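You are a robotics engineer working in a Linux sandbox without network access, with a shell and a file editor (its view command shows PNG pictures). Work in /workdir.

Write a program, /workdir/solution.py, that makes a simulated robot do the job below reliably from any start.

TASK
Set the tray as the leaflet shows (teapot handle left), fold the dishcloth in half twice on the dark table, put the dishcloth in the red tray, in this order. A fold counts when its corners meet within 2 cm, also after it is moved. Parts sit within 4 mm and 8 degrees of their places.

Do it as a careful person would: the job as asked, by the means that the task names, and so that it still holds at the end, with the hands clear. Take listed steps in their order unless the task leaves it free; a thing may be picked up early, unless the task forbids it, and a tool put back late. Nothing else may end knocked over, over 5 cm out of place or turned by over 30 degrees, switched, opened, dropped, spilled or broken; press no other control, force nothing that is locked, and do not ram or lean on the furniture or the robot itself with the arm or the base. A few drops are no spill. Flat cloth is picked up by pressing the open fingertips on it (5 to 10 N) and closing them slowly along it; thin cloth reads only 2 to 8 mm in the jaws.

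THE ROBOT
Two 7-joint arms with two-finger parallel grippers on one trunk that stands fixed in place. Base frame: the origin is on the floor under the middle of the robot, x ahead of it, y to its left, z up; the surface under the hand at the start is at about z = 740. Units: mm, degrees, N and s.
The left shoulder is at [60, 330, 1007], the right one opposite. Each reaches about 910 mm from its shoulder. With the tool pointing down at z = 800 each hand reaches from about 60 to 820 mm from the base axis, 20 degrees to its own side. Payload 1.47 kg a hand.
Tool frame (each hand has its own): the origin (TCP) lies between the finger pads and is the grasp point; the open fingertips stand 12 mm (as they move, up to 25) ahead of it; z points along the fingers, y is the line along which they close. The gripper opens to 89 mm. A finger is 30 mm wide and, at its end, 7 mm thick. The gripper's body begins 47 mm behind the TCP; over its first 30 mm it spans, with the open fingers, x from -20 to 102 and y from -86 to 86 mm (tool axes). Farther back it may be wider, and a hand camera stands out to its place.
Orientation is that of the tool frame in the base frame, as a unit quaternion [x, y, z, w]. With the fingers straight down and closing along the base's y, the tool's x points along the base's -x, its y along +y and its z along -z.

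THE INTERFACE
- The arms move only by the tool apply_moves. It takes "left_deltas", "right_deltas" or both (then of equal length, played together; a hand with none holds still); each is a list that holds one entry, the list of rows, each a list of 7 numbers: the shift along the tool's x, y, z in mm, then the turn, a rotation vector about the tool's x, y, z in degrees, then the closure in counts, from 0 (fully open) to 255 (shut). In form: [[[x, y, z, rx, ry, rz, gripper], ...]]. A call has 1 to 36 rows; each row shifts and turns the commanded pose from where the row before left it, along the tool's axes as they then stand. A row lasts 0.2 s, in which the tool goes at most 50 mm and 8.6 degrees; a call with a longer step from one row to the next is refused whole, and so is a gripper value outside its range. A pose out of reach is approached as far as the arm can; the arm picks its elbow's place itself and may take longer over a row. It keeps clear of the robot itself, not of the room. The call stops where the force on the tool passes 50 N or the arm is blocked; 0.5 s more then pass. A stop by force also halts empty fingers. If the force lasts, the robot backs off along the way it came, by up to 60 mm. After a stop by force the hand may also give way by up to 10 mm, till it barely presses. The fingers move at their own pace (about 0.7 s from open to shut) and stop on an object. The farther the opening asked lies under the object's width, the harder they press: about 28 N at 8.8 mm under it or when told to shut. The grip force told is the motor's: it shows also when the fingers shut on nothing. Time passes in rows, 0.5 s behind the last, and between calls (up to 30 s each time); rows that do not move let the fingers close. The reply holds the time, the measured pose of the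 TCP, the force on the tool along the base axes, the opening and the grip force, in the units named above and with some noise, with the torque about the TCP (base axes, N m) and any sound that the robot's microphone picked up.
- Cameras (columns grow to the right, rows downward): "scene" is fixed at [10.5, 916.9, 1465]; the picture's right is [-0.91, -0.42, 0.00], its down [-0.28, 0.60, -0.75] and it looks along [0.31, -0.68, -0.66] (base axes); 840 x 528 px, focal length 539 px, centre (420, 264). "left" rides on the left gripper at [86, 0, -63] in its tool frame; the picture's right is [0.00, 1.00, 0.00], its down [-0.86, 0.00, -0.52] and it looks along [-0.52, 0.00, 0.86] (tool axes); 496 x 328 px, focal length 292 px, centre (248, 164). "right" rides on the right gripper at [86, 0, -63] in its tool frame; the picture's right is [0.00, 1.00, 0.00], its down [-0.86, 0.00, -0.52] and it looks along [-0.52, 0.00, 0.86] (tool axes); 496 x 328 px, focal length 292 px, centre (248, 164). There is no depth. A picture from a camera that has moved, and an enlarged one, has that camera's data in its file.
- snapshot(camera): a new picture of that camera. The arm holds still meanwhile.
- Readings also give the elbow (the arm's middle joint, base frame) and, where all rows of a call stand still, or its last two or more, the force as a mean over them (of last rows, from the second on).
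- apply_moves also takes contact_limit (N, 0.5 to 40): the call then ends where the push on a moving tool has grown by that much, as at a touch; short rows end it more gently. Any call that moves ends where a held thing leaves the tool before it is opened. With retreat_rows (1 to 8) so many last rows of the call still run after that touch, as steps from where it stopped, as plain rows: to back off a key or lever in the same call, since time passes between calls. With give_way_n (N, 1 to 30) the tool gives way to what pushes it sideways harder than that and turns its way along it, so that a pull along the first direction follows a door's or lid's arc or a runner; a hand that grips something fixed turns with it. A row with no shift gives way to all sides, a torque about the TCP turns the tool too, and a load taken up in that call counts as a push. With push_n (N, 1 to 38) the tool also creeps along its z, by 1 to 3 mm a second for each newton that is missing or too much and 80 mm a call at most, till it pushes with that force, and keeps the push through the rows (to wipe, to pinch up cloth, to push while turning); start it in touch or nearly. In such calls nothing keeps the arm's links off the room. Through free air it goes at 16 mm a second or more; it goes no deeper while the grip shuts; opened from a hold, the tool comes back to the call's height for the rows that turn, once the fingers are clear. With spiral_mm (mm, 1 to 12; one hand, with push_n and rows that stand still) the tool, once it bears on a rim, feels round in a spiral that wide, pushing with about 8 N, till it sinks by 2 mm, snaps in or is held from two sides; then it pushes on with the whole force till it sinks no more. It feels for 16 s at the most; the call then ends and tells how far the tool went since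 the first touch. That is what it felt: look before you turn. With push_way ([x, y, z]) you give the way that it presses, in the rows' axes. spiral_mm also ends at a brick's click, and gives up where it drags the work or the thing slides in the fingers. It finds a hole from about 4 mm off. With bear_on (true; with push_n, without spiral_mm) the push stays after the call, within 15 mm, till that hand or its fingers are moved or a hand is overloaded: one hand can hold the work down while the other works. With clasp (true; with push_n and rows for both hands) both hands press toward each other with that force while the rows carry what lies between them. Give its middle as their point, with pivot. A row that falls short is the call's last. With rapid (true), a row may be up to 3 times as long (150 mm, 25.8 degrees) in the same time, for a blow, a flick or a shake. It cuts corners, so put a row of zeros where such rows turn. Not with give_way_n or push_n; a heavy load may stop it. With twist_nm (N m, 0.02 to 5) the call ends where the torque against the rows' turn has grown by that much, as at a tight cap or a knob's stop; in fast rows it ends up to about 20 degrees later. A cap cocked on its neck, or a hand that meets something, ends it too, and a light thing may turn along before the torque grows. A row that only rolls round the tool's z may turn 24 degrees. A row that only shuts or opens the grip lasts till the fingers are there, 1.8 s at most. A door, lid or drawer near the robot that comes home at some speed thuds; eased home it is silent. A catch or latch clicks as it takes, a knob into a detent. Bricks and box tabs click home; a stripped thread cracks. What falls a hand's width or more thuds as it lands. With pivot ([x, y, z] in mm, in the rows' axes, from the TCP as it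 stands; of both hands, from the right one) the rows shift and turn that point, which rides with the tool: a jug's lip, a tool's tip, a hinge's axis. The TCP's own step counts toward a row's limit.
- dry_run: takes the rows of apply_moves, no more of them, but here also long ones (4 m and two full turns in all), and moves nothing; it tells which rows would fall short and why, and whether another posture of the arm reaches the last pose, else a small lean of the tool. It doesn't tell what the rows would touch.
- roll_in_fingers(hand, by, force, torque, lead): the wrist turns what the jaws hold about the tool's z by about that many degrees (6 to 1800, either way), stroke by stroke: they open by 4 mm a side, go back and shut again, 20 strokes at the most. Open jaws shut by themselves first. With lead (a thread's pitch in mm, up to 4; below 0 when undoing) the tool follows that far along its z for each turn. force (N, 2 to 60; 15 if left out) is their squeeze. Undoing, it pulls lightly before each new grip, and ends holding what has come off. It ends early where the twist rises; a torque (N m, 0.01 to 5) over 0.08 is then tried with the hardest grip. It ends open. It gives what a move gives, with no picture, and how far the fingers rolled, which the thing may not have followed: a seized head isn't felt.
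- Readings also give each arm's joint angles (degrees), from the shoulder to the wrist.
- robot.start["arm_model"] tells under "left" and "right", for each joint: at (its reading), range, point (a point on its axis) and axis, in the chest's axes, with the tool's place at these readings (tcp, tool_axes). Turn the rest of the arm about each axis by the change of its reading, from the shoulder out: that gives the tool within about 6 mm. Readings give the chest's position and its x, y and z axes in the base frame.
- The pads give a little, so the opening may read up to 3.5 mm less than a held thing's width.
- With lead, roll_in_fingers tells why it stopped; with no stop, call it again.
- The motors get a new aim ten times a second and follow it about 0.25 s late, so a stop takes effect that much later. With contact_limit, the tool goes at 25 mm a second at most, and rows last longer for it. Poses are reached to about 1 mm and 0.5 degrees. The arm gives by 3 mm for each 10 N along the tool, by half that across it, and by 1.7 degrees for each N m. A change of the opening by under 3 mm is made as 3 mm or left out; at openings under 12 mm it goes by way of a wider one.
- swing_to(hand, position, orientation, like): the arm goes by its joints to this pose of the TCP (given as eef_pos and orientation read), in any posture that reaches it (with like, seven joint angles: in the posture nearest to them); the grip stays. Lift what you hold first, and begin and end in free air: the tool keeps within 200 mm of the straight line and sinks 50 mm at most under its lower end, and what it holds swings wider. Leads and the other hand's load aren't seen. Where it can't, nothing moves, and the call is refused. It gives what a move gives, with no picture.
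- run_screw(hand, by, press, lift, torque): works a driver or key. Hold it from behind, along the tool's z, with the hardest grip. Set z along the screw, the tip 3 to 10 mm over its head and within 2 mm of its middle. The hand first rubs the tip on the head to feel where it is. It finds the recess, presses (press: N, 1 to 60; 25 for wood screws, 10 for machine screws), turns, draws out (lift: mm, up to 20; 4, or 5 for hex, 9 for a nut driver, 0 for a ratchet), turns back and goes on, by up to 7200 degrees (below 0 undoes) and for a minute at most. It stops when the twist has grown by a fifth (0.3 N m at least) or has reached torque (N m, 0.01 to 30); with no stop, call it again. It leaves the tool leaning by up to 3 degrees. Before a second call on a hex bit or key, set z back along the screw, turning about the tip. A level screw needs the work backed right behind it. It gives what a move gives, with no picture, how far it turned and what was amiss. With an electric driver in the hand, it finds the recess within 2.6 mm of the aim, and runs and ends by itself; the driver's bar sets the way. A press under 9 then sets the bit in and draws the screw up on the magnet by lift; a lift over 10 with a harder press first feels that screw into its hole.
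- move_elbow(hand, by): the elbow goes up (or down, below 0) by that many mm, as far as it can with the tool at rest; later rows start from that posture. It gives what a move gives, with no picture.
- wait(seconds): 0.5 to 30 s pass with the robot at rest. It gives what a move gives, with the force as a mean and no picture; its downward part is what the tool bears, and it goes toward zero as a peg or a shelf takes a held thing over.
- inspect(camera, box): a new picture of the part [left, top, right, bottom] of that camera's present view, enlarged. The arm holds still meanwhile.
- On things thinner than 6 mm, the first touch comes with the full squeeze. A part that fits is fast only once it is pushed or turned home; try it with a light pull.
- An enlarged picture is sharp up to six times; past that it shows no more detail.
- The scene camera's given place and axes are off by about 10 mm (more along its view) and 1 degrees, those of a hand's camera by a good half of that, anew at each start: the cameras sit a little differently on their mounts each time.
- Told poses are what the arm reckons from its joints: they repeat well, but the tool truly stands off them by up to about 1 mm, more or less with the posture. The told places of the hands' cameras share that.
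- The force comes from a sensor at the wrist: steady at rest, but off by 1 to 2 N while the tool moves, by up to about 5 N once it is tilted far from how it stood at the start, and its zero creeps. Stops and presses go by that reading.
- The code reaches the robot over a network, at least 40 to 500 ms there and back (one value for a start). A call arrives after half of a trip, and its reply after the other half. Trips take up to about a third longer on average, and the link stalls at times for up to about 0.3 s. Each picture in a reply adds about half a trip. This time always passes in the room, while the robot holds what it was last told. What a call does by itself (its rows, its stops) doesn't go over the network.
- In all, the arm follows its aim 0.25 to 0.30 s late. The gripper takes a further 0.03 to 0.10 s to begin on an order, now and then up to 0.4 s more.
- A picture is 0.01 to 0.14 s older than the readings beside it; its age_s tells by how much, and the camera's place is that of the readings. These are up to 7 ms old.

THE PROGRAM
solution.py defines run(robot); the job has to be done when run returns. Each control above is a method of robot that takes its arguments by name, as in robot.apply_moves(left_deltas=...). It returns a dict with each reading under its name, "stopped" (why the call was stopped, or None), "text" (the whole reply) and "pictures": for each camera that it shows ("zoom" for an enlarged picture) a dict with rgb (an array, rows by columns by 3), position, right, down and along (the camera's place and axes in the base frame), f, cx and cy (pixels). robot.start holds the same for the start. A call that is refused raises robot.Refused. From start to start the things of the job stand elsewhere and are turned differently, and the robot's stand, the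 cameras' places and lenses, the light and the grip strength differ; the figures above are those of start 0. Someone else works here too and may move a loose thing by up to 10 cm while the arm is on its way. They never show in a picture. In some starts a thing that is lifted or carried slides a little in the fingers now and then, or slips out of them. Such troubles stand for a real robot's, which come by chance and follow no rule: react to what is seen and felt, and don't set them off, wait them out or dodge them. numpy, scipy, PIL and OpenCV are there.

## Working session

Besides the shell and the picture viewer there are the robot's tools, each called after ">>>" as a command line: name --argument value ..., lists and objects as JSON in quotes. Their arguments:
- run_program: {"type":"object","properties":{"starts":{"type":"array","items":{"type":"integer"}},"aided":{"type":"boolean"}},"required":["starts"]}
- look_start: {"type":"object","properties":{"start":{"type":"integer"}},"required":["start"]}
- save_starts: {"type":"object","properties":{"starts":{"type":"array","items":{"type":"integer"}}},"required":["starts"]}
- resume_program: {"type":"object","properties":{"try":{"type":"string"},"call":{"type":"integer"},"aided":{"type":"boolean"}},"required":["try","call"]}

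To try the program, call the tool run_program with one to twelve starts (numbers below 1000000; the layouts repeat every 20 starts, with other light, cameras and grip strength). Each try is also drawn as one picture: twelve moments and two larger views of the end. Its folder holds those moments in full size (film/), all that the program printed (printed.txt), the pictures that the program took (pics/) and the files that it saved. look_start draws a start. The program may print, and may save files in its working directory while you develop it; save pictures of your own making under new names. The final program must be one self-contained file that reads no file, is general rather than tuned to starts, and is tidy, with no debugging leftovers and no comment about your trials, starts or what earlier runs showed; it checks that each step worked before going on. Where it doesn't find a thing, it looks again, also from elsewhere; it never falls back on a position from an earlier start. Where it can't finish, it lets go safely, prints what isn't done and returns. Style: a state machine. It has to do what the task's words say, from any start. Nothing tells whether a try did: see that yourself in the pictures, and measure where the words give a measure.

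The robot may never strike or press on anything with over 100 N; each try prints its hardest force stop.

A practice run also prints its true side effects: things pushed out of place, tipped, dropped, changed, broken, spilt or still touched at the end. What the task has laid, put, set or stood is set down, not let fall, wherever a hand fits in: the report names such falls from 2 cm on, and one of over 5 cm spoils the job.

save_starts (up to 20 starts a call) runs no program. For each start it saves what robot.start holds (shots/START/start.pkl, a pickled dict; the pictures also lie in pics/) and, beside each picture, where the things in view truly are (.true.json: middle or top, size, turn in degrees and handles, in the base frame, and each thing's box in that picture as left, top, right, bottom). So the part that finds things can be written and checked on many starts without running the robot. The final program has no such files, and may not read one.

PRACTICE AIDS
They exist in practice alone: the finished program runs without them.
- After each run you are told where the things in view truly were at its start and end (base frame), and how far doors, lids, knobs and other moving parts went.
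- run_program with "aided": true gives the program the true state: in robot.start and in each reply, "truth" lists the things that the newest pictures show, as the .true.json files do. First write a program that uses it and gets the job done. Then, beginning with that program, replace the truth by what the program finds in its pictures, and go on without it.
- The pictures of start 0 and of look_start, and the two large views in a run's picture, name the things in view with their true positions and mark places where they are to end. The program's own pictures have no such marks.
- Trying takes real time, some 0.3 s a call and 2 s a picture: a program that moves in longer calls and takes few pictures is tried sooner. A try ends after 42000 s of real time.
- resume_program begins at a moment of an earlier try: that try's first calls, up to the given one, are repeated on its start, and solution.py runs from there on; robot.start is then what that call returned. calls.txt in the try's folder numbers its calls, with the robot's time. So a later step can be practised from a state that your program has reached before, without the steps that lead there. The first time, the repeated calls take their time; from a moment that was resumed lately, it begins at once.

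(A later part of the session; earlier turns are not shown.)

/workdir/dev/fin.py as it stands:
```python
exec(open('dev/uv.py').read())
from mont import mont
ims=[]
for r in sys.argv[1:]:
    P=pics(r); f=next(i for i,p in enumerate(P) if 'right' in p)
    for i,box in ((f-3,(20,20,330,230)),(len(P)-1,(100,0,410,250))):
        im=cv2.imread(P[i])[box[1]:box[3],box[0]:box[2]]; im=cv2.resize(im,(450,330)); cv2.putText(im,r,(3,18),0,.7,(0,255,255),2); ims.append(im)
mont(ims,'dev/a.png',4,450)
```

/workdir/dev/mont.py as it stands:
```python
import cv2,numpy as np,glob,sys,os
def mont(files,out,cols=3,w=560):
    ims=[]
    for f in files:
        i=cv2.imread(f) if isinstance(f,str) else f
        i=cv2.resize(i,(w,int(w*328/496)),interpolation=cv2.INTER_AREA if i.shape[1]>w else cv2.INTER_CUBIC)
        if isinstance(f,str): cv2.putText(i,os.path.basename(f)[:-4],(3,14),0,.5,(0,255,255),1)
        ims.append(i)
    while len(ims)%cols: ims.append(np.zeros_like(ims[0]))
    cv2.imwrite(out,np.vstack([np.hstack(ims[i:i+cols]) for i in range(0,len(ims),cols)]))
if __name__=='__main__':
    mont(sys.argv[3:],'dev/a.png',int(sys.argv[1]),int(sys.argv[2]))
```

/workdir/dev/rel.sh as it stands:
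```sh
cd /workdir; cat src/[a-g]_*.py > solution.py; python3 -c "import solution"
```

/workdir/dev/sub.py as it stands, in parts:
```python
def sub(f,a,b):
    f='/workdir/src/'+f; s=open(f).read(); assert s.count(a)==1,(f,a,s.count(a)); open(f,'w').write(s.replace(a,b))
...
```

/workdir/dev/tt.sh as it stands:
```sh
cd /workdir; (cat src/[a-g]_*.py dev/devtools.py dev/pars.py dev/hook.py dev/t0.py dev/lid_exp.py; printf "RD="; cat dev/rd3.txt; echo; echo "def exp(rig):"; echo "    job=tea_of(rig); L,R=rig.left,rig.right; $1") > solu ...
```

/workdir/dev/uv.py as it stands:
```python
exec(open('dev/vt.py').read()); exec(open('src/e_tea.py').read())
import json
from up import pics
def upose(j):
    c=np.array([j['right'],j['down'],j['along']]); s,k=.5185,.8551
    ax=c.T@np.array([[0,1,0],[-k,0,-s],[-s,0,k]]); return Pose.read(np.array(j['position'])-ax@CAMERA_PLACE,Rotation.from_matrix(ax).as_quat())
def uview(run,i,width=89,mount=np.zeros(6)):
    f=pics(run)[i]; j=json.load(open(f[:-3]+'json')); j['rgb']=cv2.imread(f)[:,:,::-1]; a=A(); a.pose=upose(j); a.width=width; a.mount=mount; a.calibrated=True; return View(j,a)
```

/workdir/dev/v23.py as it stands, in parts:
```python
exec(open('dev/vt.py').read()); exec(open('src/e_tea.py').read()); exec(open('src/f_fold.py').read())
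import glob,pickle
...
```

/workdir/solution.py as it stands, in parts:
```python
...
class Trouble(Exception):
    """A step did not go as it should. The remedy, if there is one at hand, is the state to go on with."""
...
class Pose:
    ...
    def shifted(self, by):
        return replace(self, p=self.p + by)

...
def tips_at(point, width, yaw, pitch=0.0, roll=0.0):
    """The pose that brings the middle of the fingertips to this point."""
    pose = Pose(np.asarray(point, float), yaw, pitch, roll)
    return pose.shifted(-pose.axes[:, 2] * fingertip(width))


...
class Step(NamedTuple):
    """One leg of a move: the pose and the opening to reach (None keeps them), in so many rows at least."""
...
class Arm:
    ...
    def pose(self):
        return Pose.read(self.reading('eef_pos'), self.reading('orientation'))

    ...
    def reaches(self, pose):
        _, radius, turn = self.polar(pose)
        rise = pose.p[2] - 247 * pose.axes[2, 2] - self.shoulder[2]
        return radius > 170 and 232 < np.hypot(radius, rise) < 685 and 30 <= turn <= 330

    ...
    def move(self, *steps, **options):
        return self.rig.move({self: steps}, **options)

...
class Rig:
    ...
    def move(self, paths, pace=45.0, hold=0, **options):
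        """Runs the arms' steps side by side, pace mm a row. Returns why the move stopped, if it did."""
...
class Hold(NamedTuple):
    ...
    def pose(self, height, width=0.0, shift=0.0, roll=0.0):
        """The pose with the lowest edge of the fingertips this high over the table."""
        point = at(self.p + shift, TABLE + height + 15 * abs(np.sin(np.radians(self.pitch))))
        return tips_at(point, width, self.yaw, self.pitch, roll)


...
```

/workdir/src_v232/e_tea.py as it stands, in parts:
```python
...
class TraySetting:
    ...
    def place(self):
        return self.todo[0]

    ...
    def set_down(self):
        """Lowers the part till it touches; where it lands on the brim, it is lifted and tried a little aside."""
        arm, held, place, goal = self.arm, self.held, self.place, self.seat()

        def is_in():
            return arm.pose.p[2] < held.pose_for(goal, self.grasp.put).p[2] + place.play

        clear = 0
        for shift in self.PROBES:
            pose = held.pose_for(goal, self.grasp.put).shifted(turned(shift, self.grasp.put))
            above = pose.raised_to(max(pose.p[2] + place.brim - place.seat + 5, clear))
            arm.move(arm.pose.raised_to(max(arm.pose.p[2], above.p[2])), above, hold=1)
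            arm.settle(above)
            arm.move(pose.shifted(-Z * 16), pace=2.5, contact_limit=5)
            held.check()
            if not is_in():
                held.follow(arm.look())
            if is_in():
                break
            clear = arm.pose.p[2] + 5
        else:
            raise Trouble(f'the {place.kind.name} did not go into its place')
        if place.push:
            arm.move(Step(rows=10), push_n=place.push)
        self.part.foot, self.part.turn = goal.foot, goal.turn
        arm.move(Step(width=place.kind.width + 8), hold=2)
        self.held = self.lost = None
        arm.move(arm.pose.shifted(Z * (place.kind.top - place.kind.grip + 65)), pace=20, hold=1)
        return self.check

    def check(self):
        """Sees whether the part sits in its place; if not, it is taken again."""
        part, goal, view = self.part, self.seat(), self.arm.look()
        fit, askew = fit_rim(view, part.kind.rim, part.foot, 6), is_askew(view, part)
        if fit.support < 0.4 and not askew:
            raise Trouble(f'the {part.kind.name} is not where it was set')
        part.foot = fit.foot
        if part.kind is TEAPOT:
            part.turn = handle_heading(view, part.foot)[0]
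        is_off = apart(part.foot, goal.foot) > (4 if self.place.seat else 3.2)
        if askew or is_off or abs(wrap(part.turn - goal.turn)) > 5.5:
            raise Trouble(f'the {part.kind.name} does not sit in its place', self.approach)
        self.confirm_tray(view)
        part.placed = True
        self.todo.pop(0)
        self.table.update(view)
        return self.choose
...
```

>>> resume_program --try "232_start1713" --call 122 --aided true

```text
start 1713: the program ran to its end; ended at 239 s after 2 calls; force stops 0; side effects: none; picture: runs/234_start1713/film.png
truly, at the start (base frame, mm): clay teapot middle [390.0, 189.0, 772.0], turned 8.0 degrees; tea strainer middle [340.0, 51.0, 758.0], turned 86.0 degrees; teapot lid middle [352.0, -31.0, 756.0], turned 77.0 degrees; green tea caddy middle [459.0, 329.0, 775.0], turned 45.0 degrees; caddy lid middle [443.0, -57.0, 750.0], turned 99.0 degrees; tasting cup middle [448.0, 44.0, 765.0], turned -40.0 degrees; tasting cup middle [720.0, 437.0, 765.0], turned 57.0 degrees; tasting cup middle [565.0, 303.0, 765.0], turned 85.0 degrees; tasting cup middle [360.0, 340.0, 765.0], turned -176.0 degrees; dishcloth middle [511.0, -225.0, 741.0], its own corners [[339.0, -79.0, 741.0], [333.0, -352.0, 741.0], [676.0, -365.0, 741.0], [681.0, -92.0, 742.0]], 100% lying open; dark table top [630.0, -100.0, 740.0], turned -90.0 degrees; towel basket top [500.0, -500.0, 745.0], turned -90.0 degrees; bamboo tea tray middle [585.0, 125.0, 748.0], turned -90.0 degrees; tea tray leaflet middle [807.0, 31.0, 873.0], turned -84.0 degrees; red tray middle [500.0, -500.0, 755.0], turned -90.0 degrees
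truly, at the end (base frame, mm): clay teapot middle [631.0, 172.0, 780.0], turned 179.0 degrees; tea strainer middle [620.0, 144.0, 796.0], turned 68.0 degrees; teapot lid middle [620.0, 144.0, 823.0], turned 107.0 degrees; green tea caddy middle [626.0, 36.0, 783.0], turned -14.0 degrees; caddy lid middle [627.0, 36.0, 816.0], turned 137.0 degrees; tasting cup middle [448.0, 44.0, 765.0], turned -40.0 degrees; tasting cup middle [720.0, 437.0, 765.0], turned 57.0 degrees; tasting cup middle [565.0, 303.0, 765.0], turned 85.0 degrees; dishcloth middle [511.0, -225.0, 741.0], its own corners [[339.0, -79.0, 741.0], [333.0, -352.0, 741.0], [676.0, -365.0, 741.0], [681.0, -92.0, 742.0]], 100% lying open; dark table top [630.0, -100.0, 740.0], turned -90.0 degrees; towel basket top [500.0, -500.0, 745.0], turned -90.0 degrees; bamboo tea tray middle [585.0, 125.0, 748.0], turned -90.0 degrees; tea tray leaflet middle [807.0, 31.0, 873.0], turned -84.0 degrees; red tray middle [500.0, -500.0, 755.0], turned -90.0 degrees
```

```bash
cd /workdir && cat runs/234_start1713/log.txt
```

```text
a [626.0, 36.0, 783.0] [748.0, 818.0] 0 [627.0, 36.0, 816.0] [803.0, 830.0] 6
ne 2333, in exp
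    job=tea_of(rig); L,R=rig.left,rig.right; lidexp2(rig,job)
                                             ~~~~~~~^^^^^^^^^
  File "solution.py", line 2330, in lidexp2
    rig.move=m; log(job.press_home().__name__); lidlog(rig,'b')
                    ^^^^^^^^^^^^^^
AttributeError: 'TraySetting' object has no attribute 'press_home'
```

```bash
cd /workdir && python3 - <<'EOF'
import sys; sys.path.insert(0,'dev')
from sub import *
sub('e_tea.py','''        arm.move(arm.pose.shifted(Z * (place.kind.top - place.kind.grip + 65)), pace=20, hold=1)
        return self.check
''','''        arm.move(arm.pose.shifted(Z * (place.kind.top - place.kind.grip + 65)), pace=20, hold=1)
        return self.press_home if place.push else self.check

    def press_home(self):
        """Feels the top of a tight lid with the shut fingers, and presses it level if it stands high."""
        arm, kind, above = self.arm, self.part.kind, self.arm.pose
        top = tips_at(self.part.foot + Z * kind.top, 0, above.yaw)
        if not arm.reaches(top):
            return self.check
        arm.move(Step(top.shifted(Z * 20), 0, rows=4), hold=1)
        arm.move(top.shifted(-Z * 3), pace=2.5, contact_limit=4)
        if arm.pose.p[2] > top.p[2] + 1.5:
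            arm.move(Step(rows=10), push_n=self.place.push + 5)
        is_home = arm.pose.p[2] < top.p[2] + 4
        arm.move(above, Step(width=kind.width + 8, rows=3), pace=20, hold=1)
        if not is_home:
            raise Trouble(f'the {kind.name} did not go home', self.approach)
        return self.check
''')
EOF
sh dev/tt.sh "lidexp2(rig,job)"; grep -c press_home solution.py
```

```text
3
```

>>> resume_program --try "232_start1713" --call 122 --aided true

```text
start 1713: the program ran to its end; ended at 250 s after 7 calls; force stops 0; side effects: none; picture: runs/235_start1713/film.png
truly, at the start (base frame, mm): clay teapot middle [390.0, 189.0, 772.0], turned 8.0 degrees; tea strainer middle [340.0, 51.0, 758.0], turned 86.0 degrees; teapot lid middle [352.0, -31.0, 756.0], turned 77.0 degrees; green tea caddy middle [459.0, 329.0, 775.0], turned 45.0 degrees; caddy lid middle [443.0, -57.0, 750.0], turned 99.0 degrees; tasting cup middle [448.0, 44.0, 765.0], turned -40.0 degrees; tasting cup middle [720.0, 437.0, 765.0], turned 57.0 degrees; tasting cup middle [565.0, 303.0, 765.0], turned 85.0 degrees; tasting cup middle [360.0, 340.0, 765.0], turned -176.0 degrees; dishcloth middle [511.0, -225.0, 741.0], its own corners [[339.0, -79.0, 741.0], [333.0, -352.0, 741.0], [676.0, -365.0, 741.0], [681.0, -92.0, 742.0]], 100% lying open; dark table top [630.0, -100.0, 740.0], turned -90.0 degrees; towel basket top [500.0, -500.0, 745.0], turned -90.0 degrees; bamboo tea tray middle [585.0, 125.0, 748.0], turned -90.0 degrees; tea tray leaflet middle [807.0, 31.0, 873.0], turned -84.0 degrees; red tray middle [500.0, -500.0, 755.0], turned -90.0 degrees
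truly, at the end (base frame, mm): clay teapot middle [631.0, 172.0, 780.0], turned 179.0 degrees; tea strainer middle [620.0, 144.0, 796.0], turned 68.0 degrees; teapot lid middle [620.0, 144.0, 823.0], turned 107.0 degrees; green tea caddy middle [626.0, 36.0, 783.0], turned -14.0 degrees; caddy lid middle [626.0, 36.0, 814.0], turned 137.0 degrees; tasting cup middle [448.0, 44.0, 765.0], turned -40.0 degrees; tasting cup middle [720.0, 437.0, 765.0], turned 57.0 degrees; tasting cup middle [565.0, 303.0, 765.0], turned 85.0 degrees; dishcloth middle [511.0, -225.0, 741.0], its own corners [[339.0, -79.0, 741.0], [333.0, -352.0, 741.0], [676.0, -365.0, 741.0], [681.0, -92.0, 742.0]], 100% lying open; dark table top [630.0, -100.0, 740.0], turned -90.0 degrees; towel basket top [500.0, -500.0, 745.0], turned -90.0 degrees; bamboo tea tray middle [585.0, 125.0, 748.0], turned -90.0 degrees; tea tray leaflet middle [807.0, 31.0, 873.0], turned -84.0 degrees; red tray middle [500.0, -500.0, 755.0], turned -90.0 degrees
```

```bash
cd /workdir && cat runs/235_start1713/log.txt
```

```text
a [626.0, 36.0, 783.0] [748.0, 818.0] 0 [627.0, 36.0, 816.0] [803.0, 830.0] 6
  [627.0, 35.0, 868.9] [-0.2, 0.2, 0.0] 0.0
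  [627.4, 35.1, 853.0] [-0.4, 0.5, 0.7] 0.0
  [628.0, 34.7, 849.2] [-8.9, 5.3, 19.9] 0.0
STOP 249.4 the move fell short [('left', [625.0, 37.0, 887.0], [18.0, 38.0, 13.0, 78.0, -9.0, 66.0, 2.0])] []
  [625.3, 37.3, 887.1] [-0.2, 0.2, 0.1] 60.1
check
b [626.0, 36.0, 783.0] [748.0, 818.0] 0 [626.0, 36.0, 814.0] [804.0, 824.0] 0
```

```bash
cd /workdir && sh dev/rel.sh; md5sum solution.py; awk 'length>120' solution.py | wc -l; grep -n -i "truth\|log(\|imwrite\|open(" solution.py | head; python3 -m pyflakes solution.py 2>/dev/null | head; rm -rf src_v236; cp -r src src_v236
```

```text
13c24d1eb49141fca8699218deaa97a6  solution.py
0
574:    return np.log(rgb + 12) @ tone
869:    return np.log(rgb[..., 2] / rgb[..., 0])
```

>>> run_program --starts '[1804,1806,1808,1809,1811,1812,1813,1815,1817,1818,1802,1810]' --aided false

```text
start 1804: the program ran to its end; ended at 613 s after 321 calls; force stops 0; side effects: none; picture: runs/236_start1804/film.png
truly, at the start (base frame, mm): clay teapot middle [306.0, 282.0, 772.0], turned 1.0 degrees; tea strainer middle [260.0, 161.0, 758.0], turned 88.0 degrees; teapot lid middle [259.0, 69.0, 756.0], turned 83.0 degrees; green tea caddy middle [342.0, 138.0, 775.0], turned 87.0 degrees; caddy lid middle [339.0, 51.0, 750.0], turned 96.0 degrees; tasting cup middle [383.0, 508.0, 765.0], turned -138.0 degrees; tasting cup middle [430.0, 422.0, 765.0], turned 107.0 degrees; tasting cup middle [284.0, 417.0, 765.0], turned 106.0 degrees; tasting cup middle [510.0, 487.0, 765.0], turned 70.0 degrees; dishcloth middle [372.0, -136.0, 741.0], its own corners [[195.0, 4.0, 741.0], [198.0, -269.0, 741.0], [541.0, -270.0, 741.0], [537.0, 3.0, 742.0]], 100% lying open; dark table top [530.0, 0.0, 740.0], turned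 -90.0 degrees; tea tray leaflet middle [685.0, 293.0, 873.0], turned -90.0 degrees; bamboo tea tray middle [485.0, 225.0, 748.0], turned -90.0 degrees; red tray middle [400.0, -400.0, 755.0], turned -90.0 degrees
truly, at the end (base frame, mm): clay teapot middle [532.0, 271.0, 780.0], turned 179.0 degrees; teapot lid middle [520.0, 246.0, 823.0], turned 124.0 degrees; green tea caddy middle [526.0, 137.0, 783.0], turned 33.0 degrees; caddy lid middle [526.0, 137.0, 814.0], turned 126.0 degrees; tasting cup middle [433.0, 322.0, 773.0], turned -78.0 degrees; tasting cup middle [433.0, 129.0, 773.0], turned 66.0 degrees; tasting cup middle [432.0, 193.0, 773.0], turned -13.0 degrees; tasting cup middle [433.0, 257.0, 773.0], turned 0.0 degrees; dishcloth middle [400.0, -404.0, 750.0], its own corners [[312.0, -336.0, 748.0], [326.0, -340.0, 750.0], [322.0, -349.0, 753.0], [323.0, -338.0, 746.0]], 28% lying open; dark table top [530.0, 0.0, 740.0], turned -90.0 degrees; towel basket top [400.0, -400.0, 745.0], turned -90.0 degrees; red tray middle [400.0, -400.0, 755.0], turned -90.0 degrees; bamboo tea tray middle [485.0, 225.0, 748.0], turned -90.0 degrees; tea tray leaflet middle [685.0, 293.0, 873.0], turned -90.0 degrees
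Done.

start 1806: the program ran to its end; ended at 654 s after 354 calls; force stops 0; side effects: none; picture: runs/236_start1806/film.png
truly, at the start (base frame, mm): clay teapot middle [293.0, 293.0, 772.0], turned 0.0 degrees; tea strainer middle [292.0, 444.0, 758.0], turned -4.0 degrees; teapot lid middle [262.0, 75.0, 756.0], turned -103.0 degrees; green tea caddy middle [349.0, 152.0, 775.0], turned 77.0 degrees; caddy lid middle [274.0, 165.0, 750.0], turned 89.0 degrees; tasting cup middle [631.0, 499.0, 765.0], turned -167.0 degrees; tasting cup middle [472.0, 522.0, 765.0], turned 70.0 degrees; tasting cup middle [381.0, 528.0, 765.0], turned -154.0 degrees; tasting cup middle [420.0, 424.0, 765.0], turned 22.0 degrees; dishcloth middle [378.0, -126.0, 741.0], its own corners [[189.0, -3.0, 741.0], [217.0, -275.0, 741.0], [559.0, -244.0, 741.0], [530.0, 28.0, 742.0]], 100% lying open; dark table top [530.0, 0.0, 740.0], turned -90.0 degrees; towel basket top [400.0, -400.0, 745.0], turned -90.0 degrees; bamboo tea tray middle [485.0, 225.0, 748.0], turned -90.0 degrees; tea tray leaflet middle [701.0, 209.0, 873.0], turned -87.0 degrees; red tray middle [400.0, -400.0, 755.0], turned -90.0 degrees
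truly, at the end (base frame, mm): clay teapot middle [532.0, 271.0, 780.0], turned 179.0 degrees; teapot lid middle [520.0, 245.0, 823.0], turned -13.0 degrees; green tea caddy middle [526.0, 137.0, 783.0], turned 46.0 degrees; caddy lid middle [527.0, 137.0, 814.0], turned 115.0 degrees; tasting cup middle [433.0, 321.0, 773.0], turned -176.0 degrees; tasting cup middle [433.0, 193.0, 773.0], turned -60.0 degrees; tasting cup middle [433.0, 257.0, 773.0], turned -53.0 degrees; tasting cup middle [433.0, 129.0, 773.0], turned -19.0 degrees; dishcloth middle [399.0, -403.0, 749.0], its own corners [[312.0, -335.0, 748.0], [321.0, -336.0, 750.0], [317.0, -351.0, 752.0], [322.0, -340.0, 746.0]], 29% lying open; dark table top [530.0, 0.0, 740.0], turned -90.0 degrees; towel basket top [400.0, -400.0, 745.0], turned -90.0 degrees; red tray middle [400.0, -400.0, 755.0], turned -90.0 degrees; bamboo tea tray middle [485.0, 225.0, 748.0], turned -90.0 degrees; tea tray leaflet middle [701.0, 209.0, 873.0], turned -87.0 degrees
Done.

start 1808: the program ran to its end; ended at 607 s after 318 calls; force stops 0; side effects: none; picture: runs/236_start1808/film.png
truly, at the start (base frame, mm): clay teapot middle [324.0, 327.0, 772.0], turned -3.0 degrees; tea strainer middle [302.0, 192.0, 758.0], turned 75.0 degrees; teapot lid middle [299.0, 106.0, 756.0], turned 96.0 degrees; green tea caddy middle [401.0, 210.0, 775.0], turned 91.0 degrees; caddy lid middle [417.0, 93.0, 750.0], turned -84.0 degrees; tasting cup middle [323.0, 465.0, 765.0], turned 72.0 degrees; tasting cup middle [492.0, 542.0, 765.0], turned -27.0 degrees; tasting cup middle [629.0, 555.0, 765.0], turned 134.0 degrees; tasting cup middle [429.0, 456.0, 765.0], turned -8.0 degrees; dishcloth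 middle [425.0, -89.0, 741.0], its own corners [[251.0, 56.0, 741.0], [248.0, -217.0, 741.0], [591.0, -227.0, 741.0], [594.0, 47.0, 742.0]], 100% lying open; dark table top [580.0, 50.0, 740.0], turned -90.0 degrees; towel basket top [450.0, -350.0, 745.0], turned -90.0 degrees; bamboo tea tray middle [535.0, 275.0, 748.0], turned -90.0 degrees; red tray middle [450.0, -350.0, 755.0], turned -90.0 degrees; tea tray leaflet middle [762.0, 263.0, 873.0], turned -84.0 degrees
truly, at the end (base frame, mm): clay teapot middle [582.0, 322.0, 780.0], turned 179.0 degrees; teapot lid middle [569.0, 296.0, 823.0], turned 136.0 degrees; green tea caddy middle [575.0, 187.0, 783.0], turned 71.0 degrees; caddy lid middle [576.0, 187.0, 814.0], turned -115.0 degrees; tasting cup middle [483.0, 244.0, 773.0], turned -53.0 degrees; tasting cup middle [483.0, 307.0, 773.0], turned 106.0 degrees; tasting cup middle [484.0, 371.0, 773.0], turned 134.0 degrees; tasting cup middle [483.0, 179.0, 773.0], turned -48.0 degrees; dishcloth middle [453.0, -352.0, 749.0], its own corners [[370.0, -281.0, 748.0], [370.0, -286.0, 754.0], [375.0, -297.0, 755.0], [379.0, -286.0, 746.0]], 28% lying open; dark table top [580.0, 50.0, 740.0], turned -90.0 degrees; towel basket top [450.0, -350.0, 745.0], turned -90.0 degrees; red tray middle [450.0, -350.0, 755.0], turned -90.0 degrees; bamboo tea tray middle [535.0, 275.0, 748.0], turned -90.0 degrees; tea tray leaflet middle [762.0, 263.0, 873.0], turned -84.0 degrees
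carry: a move did not get through (stopped in row 13 (left hand): the held thing left the tool; the commanded pose is now the measured one)
Done.

start 1809: the program ran to its end; ended at 681 s after 319 calls; force stops 0; side effects: none; picture: runs/236_start1809/film.png
truly, at the start (base frame, mm): clay teapot middle [340.0, 283.0, 772.0], turned -3.0 degrees; tea strainer middle [321.0, 150.0, 758.0], turned 110.0 degrees; teapot lid middle [314.0, 62.0, 756.0], turned 93.0 degrees; green tea caddy middle [405.0, 152.0, 775.0], turned 87.0 degrees; caddy lid middle [400.0, 65.0, 750.0], turned 94.0 degrees; tasting cup middle [390.0, 400.0, 765.0], turned 94.0 degrees; tasting cup middle [598.0, 442.0, 765.0], turned -101.0 degrees; tasting cup middle [514.0, 423.0, 765.0], turned -13.0 degrees; tasting cup middle [469.0, 545.0, 765.0], turned -31.0 degrees; dishcloth middle [436.0, -135.0, 741.0], its own corners [[254.0, 0.0, 741.0], [266.0, -274.0, 741.0], [609.0, -264.0, 741.0], [597.0, 9.0, 742.0]], 100% lying open; dark table top [580.0, 0.0, 740.0], turned -90.0 degrees; towel basket top [450.0, -400.0, 745.0], turned -90.0 degrees; bamboo tea tray middle [535.0, 225.0, 748.0], turned -90.0 degrees; tea tray leaflet middle [794.0, 179.0, 873.0], turned -96.0 degrees; red tray middle [450.0, -400.0, 755.0], turned -90.0 degrees
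truly, at the end (base frame, mm): tasting cup middle [483.0, 128.0, 773.0], turned 54.0 degrees; tasting cup middle [482.0, 192.0, 773.0], turned -124.0 degrees; dishcloth middle [449.0, -402.0, 749.0], its own corners [[365.0, -332.0, 748.0], [366.0, -335.0, 754.0], [374.0, -341.0, 754.0], [373.0, -338.0, 746.0]], 29% lying open; dark table top [580.0, 0.0, 740.0], turned -90.0 degrees; towel basket top [450.0, -400.0, 745.0], turned -90.0 degrees; red tray middle [450.0, -400.0, 755.0], turned -90.0 degrees; bamboo tea tray middle [535.0, 225.0, 748.0], turned -90.0 degrees
Done.

start 1811: the program ran to its end; ended at 1034 s after 490 calls; force stops 0; side effects: none; picture: runs/236_start1811/film.png
truly, at the start (base frame, mm): clay teapot middle [415.0, 356.0, 772.0], turned -3.0 degrees; tea strainer middle [331.0, 190.0, 758.0], turned 95.0 degrees; teapot lid middle [345.0, 109.0, 756.0], turned 84.0 degrees; green tea caddy middle [442.0, 223.0, 775.0], turned 100.0 degrees; caddy lid middle [576.0, 94.0, 750.0], turned 160.0 degrees; tasting cup middle [613.0, 477.0, 765.0], turned -10.0 degrees; tasting cup middle [518.0, 539.0, 765.0], turned 153.0 degrees; tasting cup middle [681.0, 586.0, 765.0], turned -40.0 degrees; tasting cup middle [411.0, 516.0, 765.0], turned 85.0 degrees; dishcloth middle [469.0, -89.0, 741.0], its own corners [[295.0, 56.0, 741.0], [292.0, -217.0, 741.0], [635.0, -228.0, 741.0], [638.0, 46.0, 742.0]], 100% lying open; dark table top [630.0, 50.0, 740.0], turned -90.0 degrees; towel basket top [500.0, -350.0, 745.0], turned -90.0 degrees; bamboo tea tray middle [585.0, 275.0, 748.0], turned -90.0 degrees; tea tray leaflet middle [826.0, 205.0, 873.0], turned -78.0 degrees; red tray middle [500.0, -350.0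, 755.0], turned -90.0 degrees
truly, at the end (base frame, mm): clay teapot middle [632.0, 322.0, 780.0], turned 179.0 degrees; teapot lid middle [618.0, 294.0, 823.0], turned 125.0 degrees; green tea caddy middle [625.0, 187.0, 783.0], turned 133.0 degrees; caddy lid middle [626.0, 187.0, 814.0], turned -132.0 degrees; tasting cup middle [532.0, 180.0, 773.0], turned -49.0 degrees; tasting cup middle [533.0, 243.0, 773.0], turned 29.0 degrees; tasting cup middle [533.0, 371.0, 773.0], turned 30.0 degrees; tasting cup middle [533.0, 307.0, 773.0], turned -176.0 degrees; dishcloth middle [494.0, -357.0, 750.0], its own corners [[400.0, -299.0, 748.0], [413.0, -298.0, 753.0], [411.0, -310.0, 753.0], [410.0, -301.0, 746.0]], 27% lying open; dark table top [630.0, 50.0, 740.0], turned -90.0 degrees; towel basket top [500.0, -350.0, 745.0], turned -90.0 degrees; red tray middle [500.0, -350.0, 755.0], turned -90.0 degrees; bamboo tea tray middle [585.0, 275.0, 748.0], turned -90.0 degrees
carry: a move did not get through (stopped in row 10 (left hand): the held thing left the tool; the commanded pose is now the measured one)
park: the caddy had to be stood on a free spot
park: the caddy had to be stood on a free spot
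take_stack: the fingers did not get all plies of the folded dishcloth
take_stack: the fingers did not get all plies of the folded dishcloth
take_stack: the fingers did not get all plies of the folded dishcloth
Done.

start 1812: the program ran to its end; ended at 957 s after 446 calls; force stops 0; side effects: none; picture: runs/236_start1812/film.png
truly, at the start (base frame, mm): clay teapot middle [309.0, 373.0, 772.0], turned -1.0 degrees; tea strainer middle [246.0, 188.0, 758.0], turned 69.0 degrees; teapot lid middle [267.0, 101.0, 756.0], turned 89.0 degrees; green tea caddy middle [342.0, 191.0, 775.0], turned 100.0 degrees; caddy lid middle [350.0, 109.0, 750.0], turned 85.0 degrees; tasting cup middle [265.0, 505.0, 765.0], turned 41.0 degrees; tasting cup middle [435.0, 468.0, 765.0], turned 103.0 degrees; tasting cup middle [454.0, 573.0, 765.0], turned -117.0 degrees; tasting cup middle [639.0, 484.0, 765.0], turned 52.0 degrees; dishcloth middle [370.0, -80.0, 741.0], its own corners [[199.0, 68.0, 741.0], [191.0, -205.0, 741.0], [533.0, -221.0, 741.0], [541.0, 53.0, 742.0]], 100% lying open; dark table top [530.0, 50.0, 740.0], turned -90.0 degrees; towel basket top [400.0, -350.0, 745.0], turned -90.0 degrees; red end cap middle [400.0, 835.0, 753.0], turned 90.0 degrees; tea tray leaflet middle [752.0, 202.0, 873.0], turned -87.0 degrees; red end cap middle [400.0, 890.0, 753.0], turned 90.0 degrees; orange offer flag middle [480.0, 850.0, 773.0], turned -90.0 degrees
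truly, at the end (base frame, mm): clay teapot middle [532.0, 322.0, 780.0], turned -179.0 degrees; teapot lid middle [521.0, 294.0, 823.0], turned 179.0 degrees; green tea caddy middle [526.0, 187.0, 783.0], turned 179.0 degrees; caddy lid middle [526.0, 186.0, 814.0], turned 83.0 degrees; tasting cup middle [433.0, 243.0, 773.0], turned -100.0 degrees; tasting cup middle [433.0, 179.0, 773.0], turned 63.0 degrees; tasting cup middle [433.0, 307.0, 773.0], turned 163.0 degrees; tasting cup middle [433.0, 371.0, 773.0], turned 57.0 degrees; dishcloth middle [400.0, -351.0, 749.0], its own corners [[312.0, -285.0, 748.0], [320.0, -286.0, 759.0], [319.0, -298.0, 754.0], [322.0, -291.0, 746.0]], 28% lying open; dark table top [530.0, 50.0, 740.0], turned -90.0 degrees; towel basket top [400.0, -350.0, 745.0], turned -90.0 degrees; bamboo tea tray middle [485.0, 275.0, 748.0], turned -90.0 degrees; red tray middle [400.0, -350.0, 755.0], turned -90.0 degrees; tea tray leaflet middle [752.0, 202.0, 873.0], turned -87.0 degrees
carry: a move did not get through (stopped in row 9 (left hand): the held thing left the tool; the commanded pose is now the measured one)
park: the caddy had to be stood on a free spot
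carry: a move did not get through (stopped in row 20 (left hand): the held thing left the tool; the commanded pose is now the measured one)
Done.

start 1813: the program ran to its end; ended at 629 s after 347 calls; force stops 0; side effects: none; picture: runs/236_start1813/film.png
truly, at the start (base frame, mm): clay teapot middle [390.0, 189.0, 772.0], turned 8.0 degrees; tea strainer middle [340.0, 51.0, 758.0], turned 86.0 degrees; teapot lid middle [352.0, -31.0, 756.0], turned 77.0 degrees; green tea caddy middle [459.0, 329.0, 775.0], turned 45.0 degrees; caddy lid middle [443.0, -57.0, 750.0], turned 99.0 degrees; tasting cup middle [448.0, 44.0, 765.0], turned -40.0 degrees; tasting cup middle [720.0, 437.0, 765.0], turned 57.0 degrees; tasting cup middle [565.0, 303.0, 765.0], turned 85.0 degrees; tasting cup middle [360.0, 340.0, 765.0], turned -176.0 degrees; dishcloth middle [511.0, -225.0, 741.0], its own corners [[339.0, -79.0, 741.0], [333.0, -352.0, 741.0], [676.0, -365.0, 741.0], [681.0, -92.0, 742.0]], 100% lying open; dark table top [630.0, -100.0, 740.0], turned -90.0 degrees; bamboo tea tray middle [585.0, 125.0, 748.0], turned -90.0 degrees; tea tray leaflet middle [807.0, 31.0, 873.0], turned -84.0 degrees; red tray middle [500.0, -500.0, 755.0], turned -90.0 degrees
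truly, at the end (base frame, mm): clay teapot middle [631.0, 171.0, 780.0], turned 179.0 degrees; teapot lid middle [619.0, 145.0, 823.0], turned 129.0 degrees; green tea caddy middle [625.0, 36.0, 783.0], turned -15.0 degrees; caddy lid middle [626.0, 36.0, 814.0], turned 119.0 degrees; tasting cup middle [533.0, 29.0, 773.0], turned -30.0 degrees; tasting cup middle [532.0, 221.0, 773.0], turned 137.0 degrees; tasting cup middle [533.0, 92.0, 773.0], turned -16.0 degrees; tasting cup middle [532.0, 157.0, 773.0], turned 134.0 degrees; dishcloth middle [504.0, -502.0, 749.0], its own corners [[420.0, -430.0, 748.0], [431.0, -429.0, 751.0], [426.0, -441.0, 755.0], [429.0, -435.0, 746.0]], 27% lying open; dark table top [630.0, -100.0, 740.0], turned -90.0 degrees; towel basket top [500.0, -500.0, 745.0], turned -90.0 degrees; red tray middle [500.0, -500.0, 755.0], turned -90.0 degrees; red end cap middle [500.0, 685.0, 753.0], turned 90.0 degrees; orange offer flag middle [580.0, 700.0, 773.0], turned -90.0 degrees; red end cap middle [500.0, 740.0, 753.0], turned 90.0 degrees; bamboo tea tray middle [585.0, 125.0, 748.0], turned -90.0 degrees
take_edge: the fingers did not get both plies of the dishcloth
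Done.

start 1815: the program ran to its end; ended at 973 s after 535 calls; force stops 0; side effects: none; picture: runs/236_start1815/film.png
truly, at the start (base frame, mm): clay teapot middle [361.0, 380.0, 772.0], turned 1.0 degrees; tea strainer middle [326.0, 255.0, 758.0], turned 90.0 degrees; teapot lid middle [287.0, 166.0, 756.0], turned 92.0 degrees; green tea caddy middle [312.0, 520.0, 775.0], turned 139.0 degrees; caddy lid middle [401.0, 169.0, 750.0], turned 104.0 degrees; tasting cup middle [462.0, 614.0, 765.0], turned -47.0 degrees; tasting cup middle [621.0, 515.0, 765.0], turned 72.0 degrees; tasting cup middle [396.0, 517.0, 765.0], turned 165.0 degrees; tasting cup middle [562.0, 623.0, 765.0], turned 100.0 degrees; dishcloth middle [487.0, -36.0, 741.0], its own corners [[323.0, 120.0, 741.0], [302.0, -153.0, 741.0], [644.0, -184.0, 741.0], [664.0, 89.0, 742.0]], 100% lying open; dark table top [580.0, 100.0, 740.0], turned -90.0 degrees; towel basket top [450.0, -300.0, 745.0], turned -90.0 degrees; bamboo tea tray middle [535.0, 325.0, 748.0], turned -90.0 degrees; red tray middle [450.0, -300.0, 755.0], turned -90.0 degrees; tea tray leaflet middle [782.0, 251.0, 873.0], turned -87.0 degrees
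truly, at the end (base frame, mm): clay teapot middle [582.0, 371.0, 780.0], turned -179.0 degrees; teapot lid middle [571.0, 344.0, 823.0], turned 107.0 degrees; green tea caddy middle [575.0, 236.0, 783.0], turned 55.0 degrees; caddy lid middle [576.0, 236.0, 814.0], turned 103.0 degrees; tasting cup middle [483.0, 357.0, 773.0], turned -136.0 degrees; tasting cup middle [483.0, 292.0, 773.0], turned -147.0 degrees; tasting cup middle [483.0, 228.0, 773.0], turned 125.0 degrees; tasting cup middle [483.0, 421.0, 773.0], turned 161.0 degrees; dishcloth middle [450.0, -305.0, 750.0], its own corners [[363.0, -236.0, 748.0], [374.0, -240.0, 752.0], [373.0, -252.0, 751.0], [374.0, -240.0, 746.0]], 27% lying open; towel basket top [450.0, -300.0, 745.0], turned -90.0 degrees; bamboo tea tray middle [535.0, 325.0, 748.0], turned -90.0 degrees; red tray middle [450.0, -300.0, 755.0], turned -90.0 degrees; tea tray leaflet middle [782.0, 251.0, 873.0], turned -87.0 degrees
grip: the teapot does not stand where it was sought
check: the teapot does not sit in its place
carry: a move did not get through (stopped in row 18 (left hand): the held thing left the tool; the commanded pose is now the measured one)
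park: the teapot lid had to be stood on a free spot
set_down: the caddy did not go into its place
Done.

start 1817: the program ran to its end; ended at 672 s after 373 calls; force stops 0; side effects: none; picture: runs/236_start1817/film.png
truly, at the start (base frame, mm): clay teapot middle [320.0, 373.0, 772.0], turned 178.0 degrees; tea strainer middle [251.0, 240.0, 758.0], turned 31.0 degrees; teapot lid middle [259.0, 61.0, 756.0], turned 88.0 degrees; green tea caddy middle [299.0, 145.0, 775.0], turned 61.0 degrees; caddy lid middle [342.0, 68.0, 750.0], turned 90.0 degrees; tasting cup middle [366.0, 506.0, 765.0], turned -35.0 degrees; tasting cup middle [478.0, 514.0, 765.0], turned -155.0 degrees; tasting cup middle [459.0, 422.0, 765.0], turned -156.0 degrees; tasting cup middle [706.0, 375.0, 765.0], turned 77.0 degrees; dishcloth middle [437.0, -129.0, 741.0], its own corners [[260.0, 13.0, 741.0], [261.0, -261.0, 741.0], [605.0, -265.0, 741.0], [603.0, 9.0, 742.0]], 100% lying open; dark table top [530.0, 0.0, 740.0], turned -90.0 degrees; towel basket top [400.0, -400.0, 745.0], turned -90.0 degrees; tea tray leaflet middle [718.0, 90.0, 873.0], turned -96.0 degrees; bamboo tea tray middle [485.0, 225.0, 748.0], turned -90.0 degrees; red tray middle [400.0, -400.0, 755.0], turned -90.0 degrees
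truly, at the end (base frame, mm): clay teapot middle [532.0, 272.0, 780.0], turned -179.0 degrees; teapot lid middle [520.0, 246.0, 823.0], turned 167.0 degrees; green tea caddy middle [526.0, 137.0, 783.0], turned 61.0 degrees; caddy lid middle [527.0, 137.0, 814.0], turned 102.0 degrees; tasting cup middle [433.0, 193.0, 773.0], turned -174.0 degrees; tasting cup middle [434.0, 257.0, 773.0], turned 134.0 degrees; tasting cup middle [434.0, 129.0, 773.0], turned 165.0 degrees; tasting cup middle [433.0, 322.0, 773.0], turned 67.0 degrees; dishcloth middle [395.0, -402.0, 749.0], its own corners [[305.0, -340.0, 748.0], [305.0, -342.0, 754.0], [308.0, -354.0, 755.0], [318.0, -344.0, 746.0]], 28% lying open; dark table top [530.0, 0.0, 740.0], turned -90.0 degrees; towel basket top [400.0, -400.0, 745.0], turned -90.0 degrees; red tray middle [400.0, -400.0, 755.0], turned -90.0 degrees; bamboo tea tray middle [486.0, 226.0, 748.0], turned -90.0 degrees
grip: the strainer does not stand where it was sought
Done.

start 1818: the program ran to its end; ended at 692 s after 333 calls; force stops 0; side effects: none; picture: runs/236_start1818/film.png
truly, at the start (base frame, mm): clay teapot middle [393.0, 223.0, 772.0], turned -93.0 degrees; tea strainer middle [355.0, 73.0, 758.0], turned 76.0 degrees; teapot lid middle [366.0, -45.0, 756.0], turned 94.0 degrees; green tea caddy middle [455.0, 119.0, 775.0], turned 0.0 degrees; caddy lid middle [442.0, -32.0, 750.0], turned 90.0 degrees; tasting cup middle [500.0, 327.0, 765.0], turned 2.0 degrees; tasting cup middle [567.0, 440.0, 765.0], turned 68.0 degrees; tasting cup middle [484.0, 415.0, 765.0], turned -104.0 degrees; dishcloth middle [469.0, -234.0, 741.0], its own corners [[301.0, -83.0, 741.0], [287.0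, -356.0, 741.0], [630.0, -379.0, 741.0], [643.0, -105.0, 742.0]], 100% lying open; dark table top [630.0, -100.0, 740.0], turned -90.0 degrees; towel basket top [500.0, -500.0, 745.0], turned -90.0 degrees; bamboo tea tray middle [585.0, 125.0, 748.0], turned -90.0 degrees; red tray middle [500.0, -500.0, 755.0], turned -90.0 degrees; tea tray leaflet middle [824.0, 104.0, 873.0], turned -81.0 degrees
truly, at the end (base frame, mm): green tea caddy middle [626.0, 37.0, 783.0], turned -7.0 degrees; tasting cup middle [533.0, 29.0, 773.0], turned -38.0 degrees; dishcloth middle [502.0, -499.0, 749.0], its own corners [[418.0, -429.0, 748.0], [420.0, -434.0, 755.0], [426.0, -440.0, 755.0], [428.0, -434.0, 746.0]], 27% lying open; towel basket top [500.0, -500.0, 745.0], turned -90.0 degrees; red tray middle [500.0, -500.0, 755.0], turned -90.0 degrees; red end cap middle [500.0, 685.0, 753.0], turned 90.0 degrees; orange offer flag middle [580.0, 700.0, 773.0], turned -90.0 degrees; red end cap middle [500.0, 740.0, 753.0], turned 90.0 degrees; bamboo tea tray middle [585.0, 125.0, 748.0], turned -90.0 degrees
grip: the teapot does not stand where it was sought
Done.

start 1802: the program ran to its end; ended at 704 s after 375 calls; force stops 0; side effects: none; picture: runs/236_start1802/film.png
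truly, at the start (base frame, mm): clay teapot middle [375.0, 211.0, 772.0], turned -2.0 degrees; tea strainer middle [344.0, 62.0, 758.0], turned 84.0 degrees; teapot lid middle [353.0, -33.0, 756.0], turned 116.0 degrees; green tea caddy middle [441.0, 55.0, 775.0], turned 96.0 degrees; caddy lid middle [507.0, -53.0, 750.0], turned 87.0 degrees; tasting cup middle [590.0, 319.0, 765.0], turned 133.0 degrees; tasting cup middle [591.0, 432.0, 765.0], turned -9.0 degrees; tasting cup middle [502.0, 367.0, 765.0], turned 27.0 degrees; tasting cup middle [339.0, 375.0, 765.0], turned -117.0 degrees; dishcloth middle [491.0, -248.0, 741.0], its own corners [[317.0, -104.0, 741.0], [314.0, -377.0, 741.0], [657.0, -386.0, 741.0], [660.0, -112.0, 742.0]], 100% lying open; dark table top [630.0, -100.0, 740.0], turned -90.0 degrees; towel basket top [500.0, -500.0, 745.0], turned -90.0 degrees; bamboo tea tray middle [585.0, 125.0, 748.0], turned -90.0 degrees; red tray middle [500.0, -500.0, 755.0], turned -90.0 degrees; tea tray leaflet middle [826.0, 163.0, 873.0], turned -94.0 degrees
truly, at the end (base frame, mm): clay teapot middle [632.0, 171.0, 780.0], turned 179.0 degrees; tea strainer middle [619.0, 144.0, 796.0], turned 92.0 degrees; teapot lid middle [620.0, 144.0, 823.0], turned -174.0 degrees; green tea caddy middle [626.0, 37.0, 783.0], turned 96.0 degrees; caddy lid middle [626.0, 36.0, 814.0], turned 138.0 degrees; tasting cup middle [533.0, 30.0, 773.0], turned 102.0 degrees; tasting cup middle [533.0, 157.0, 773.0], turned -70.0 degrees; tasting cup middle [534.0, 93.0, 773.0], turned -82.0 degrees; tasting cup middle [533.0, 222.0, 773.0], turned -38.0 degrees; dishcloth middle [504.0, -504.0, 749.0], its own corners [[421.0, -436.0, 748.0], [424.0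, -438.0, 755.0], [425.0, -451.0, 755.0], [427.0, -441.0, 746.0]], 27% lying open; towel basket top [500.0, -500.0, 745.0], turned -90.0 degrees; red tray middle [500.0, -500.0, 755.0], turned -90.0 degrees; bamboo tea tray middle [585.0, 125.0, 748.0], turned -90.0 degrees
carry: a move did not get through (stopped in row 5 (left hand): the held thing left the tool; the commanded pose is now the measured one)
grip: the strainer does not stand where it was sought
Done.

start 1810: the program ran to its end; ended at 749 s after 343 calls; force stops 0; side effects: none; picture: runs/236_start1810/film.png
truly, at the start (base frame, mm): clay teapot middle [274.0, 381.0, 772.0], turned -10.0 degrees; tea strainer middle [231.0, 251.0, 758.0], turned 99.0 degrees; teapot lid middle [244.0, 170.0, 756.0], turned 87.0 degrees; green tea caddy middle [549.0, 506.0, 775.0], turned -78.0 degrees; caddy lid middle [341.0, 224.0, 750.0], turned 95.0 degrees; tasting cup middle [314.0, 514.0, 765.0], turned -79.0 degrees; tasting cup middle [650.0, 605.0, 765.0], turned -61.0 degrees; tasting cup middle [459.0, 543.0, 765.0], turned 46.0 degrees; tasting cup middle [344.0, 623.0, 765.0], turned 60.0 degrees; dishcloth middle [428.0, -33.0, 741.0], its own corners [[243.0, 98.0, 741.0], [261.0, -175.0, 741.0], [604.0, -158.0, 741.0], [586.0, 115.0, 742.0]], 100% lying open; dark table top [530.0, 100.0, 740.0], turned -90.0 degrees; bamboo tea tray middle [485.0, 325.0, 748.0], turned -90.0 degrees; tea tray leaflet middle [721.0, 326.0, 873.0], turned -96.0 degrees
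truly, at the end (base frame, mm): clay teapot middle [532.0, 372.0, 780.0], turned -179.0 degrees; teapot lid middle [520.0, 345.0, 823.0], turned 128.0 degrees; green tea caddy middle [525.0, 238.0, 783.0], turned -149.0 degrees; tasting cup middle [433.0, 230.0, 773.0], turned -139.0 degrees; tasting cup middle [434.0, 421.0, 773.0], turned -91.0 degrees; tasting cup middle [433.0, 294.0, 773.0], turned -83.0 degrees; tasting cup middle [433.0, 358.0, 773.0], turned -40.0 degrees; dishcloth middle [400.0, -301.0, 750.0], its own corners [[313.0, -234.0, 748.0], [327.0, -233.0, 751.0], [324.0, -246.0, 751.0], [322.0, -239.0, 746.0]], 28% lying open; towel basket top [400.0, -300.0, 745.0], turned -90.0 degrees; bamboo tea tray middle [485.0, 325.0, 748.0], turned -90.0 degrees; red tray middle [400.0, -300.0, 755.0], turned -90.0 degrees; tea tray leaflet middle [721.0, 326.0, 873.0], turned -96.0 degrees
Done.
```

```bash
cd /workdir && python3 - <<'EOF'
import numpy as np
C={1804:[[312,-336,748],[326,-340,750],[322,-349,753],[323,-338,746]],
1806:[[312,-335,748],[321,-336,750],[317,-351,752],[322,-340,746]],
1808:[[370,-281,748],[370,-286,754],[375,-297,755],[379,-286,746]],
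1809:[[365,-332,748],[366,-335,754],[374,-341,754],[373,-338,746]],
1811:[[400,-299,748],[413,-298,753],[411,-310,753],[410,-301,746]],
1812:[[312,-285,748],[320,-286,759],[319,-298,754],[322,-291,746]],
1813:[[420,-430,748],[431,-429,751],[426,-441,755],[429,-435,746]],
1815:[[363,-236,748],[374,-240,752],[373,-252,751],[374,-240,746]],
1817:[[305,-340,748],[305,-342,754],[308,-354,755],[318,-344,746]],
1818:[[418,-429,748],[420,-434,755],[426,-440,755],[428,-434,746]],
1802:[[421,-436,748],[424,-438,755],[425,-451,755],[427,-441,746]],
1810:[[313,-234,748],[327,-233,751],[324,-246,751],[322,-239,746]]}
for k,c in C.items():
    c=np.array(c,float); d=np.linalg.norm(c[:,None]-c,axis=2)
    print(k,'max',round(d.max(),1),'pairs 01 12 23 30 | 02 13',np.round([d[0,1],d[1,2],d[2,3],d[3,0],d[0,2],d[1,3]]))
A=np.array(list(C.values()),float); R=A-A[:,:1]; print(R.mean(0).round(1),R.std(0).round(1))
EOF
python3 dev/fin.py 236_1809 236_1818 236_1810 236_1811 236_1812 236_1815
```

```text
1804 max 17.1 pairs 01 12 23 30 | 02 13 [15. 10. 13. 11. 17.  5.]
1806 max 17.2 pairs 01 12 23 30 | 02 13 [ 9. 16. 13. 11. 17.  6.]
1808 max 18.2 pairs 01 12 23 30 | 02 13 [ 8. 12. 15. 10. 18. 12.]
1809 max 14.1 pairs 01 12 23 30 | 02 13 [ 7. 10.  9. 10. 14. 11.]
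1811 max 16.3 pairs 01 12 23 30 | 02 13 [14. 12. 11. 10. 16.  8.]
1812 max 15.9 pairs 01 12 23 30 | 02 13 [14. 13. 11. 12. 16. 14.]
1813 max 14.4 pairs 01 12 23 30 | 02 13 [11. 14. 11. 10. 14.  8.]
1815 max 19.1 pairs 01 12 23 30 | 02 13 [12. 12. 13. 12. 19.  6.]
1817 max 16.8 pairs 01 12 23 30 | 02 13 [ 6. 12. 17. 14. 16. 15.]
1818 max 15.3 pairs 01 12 23 30 | 02 13 [ 9.  8. 11. 11. 15. 12.]
1802 max 17.0 pairs 01 12 23 30 | 02 13 [ 8. 13. 14.  8. 17. 10.]
1810 max 16.6 pairs 01 12 23 30 | 02 13 [14. 13.  9. 10. 17.  9.]
[[  0.    0.    0. ]
 [  7.2  -2.    5.2]
 [  7.4 -13.1   5.6]
 [  9.7  -4.5  -2. ]] [[0.  0.  0. ]
 [5.4 2.2 2.5]
 [2.7 2.3 1.5]
 [1.6 1.3 0. ]]
```

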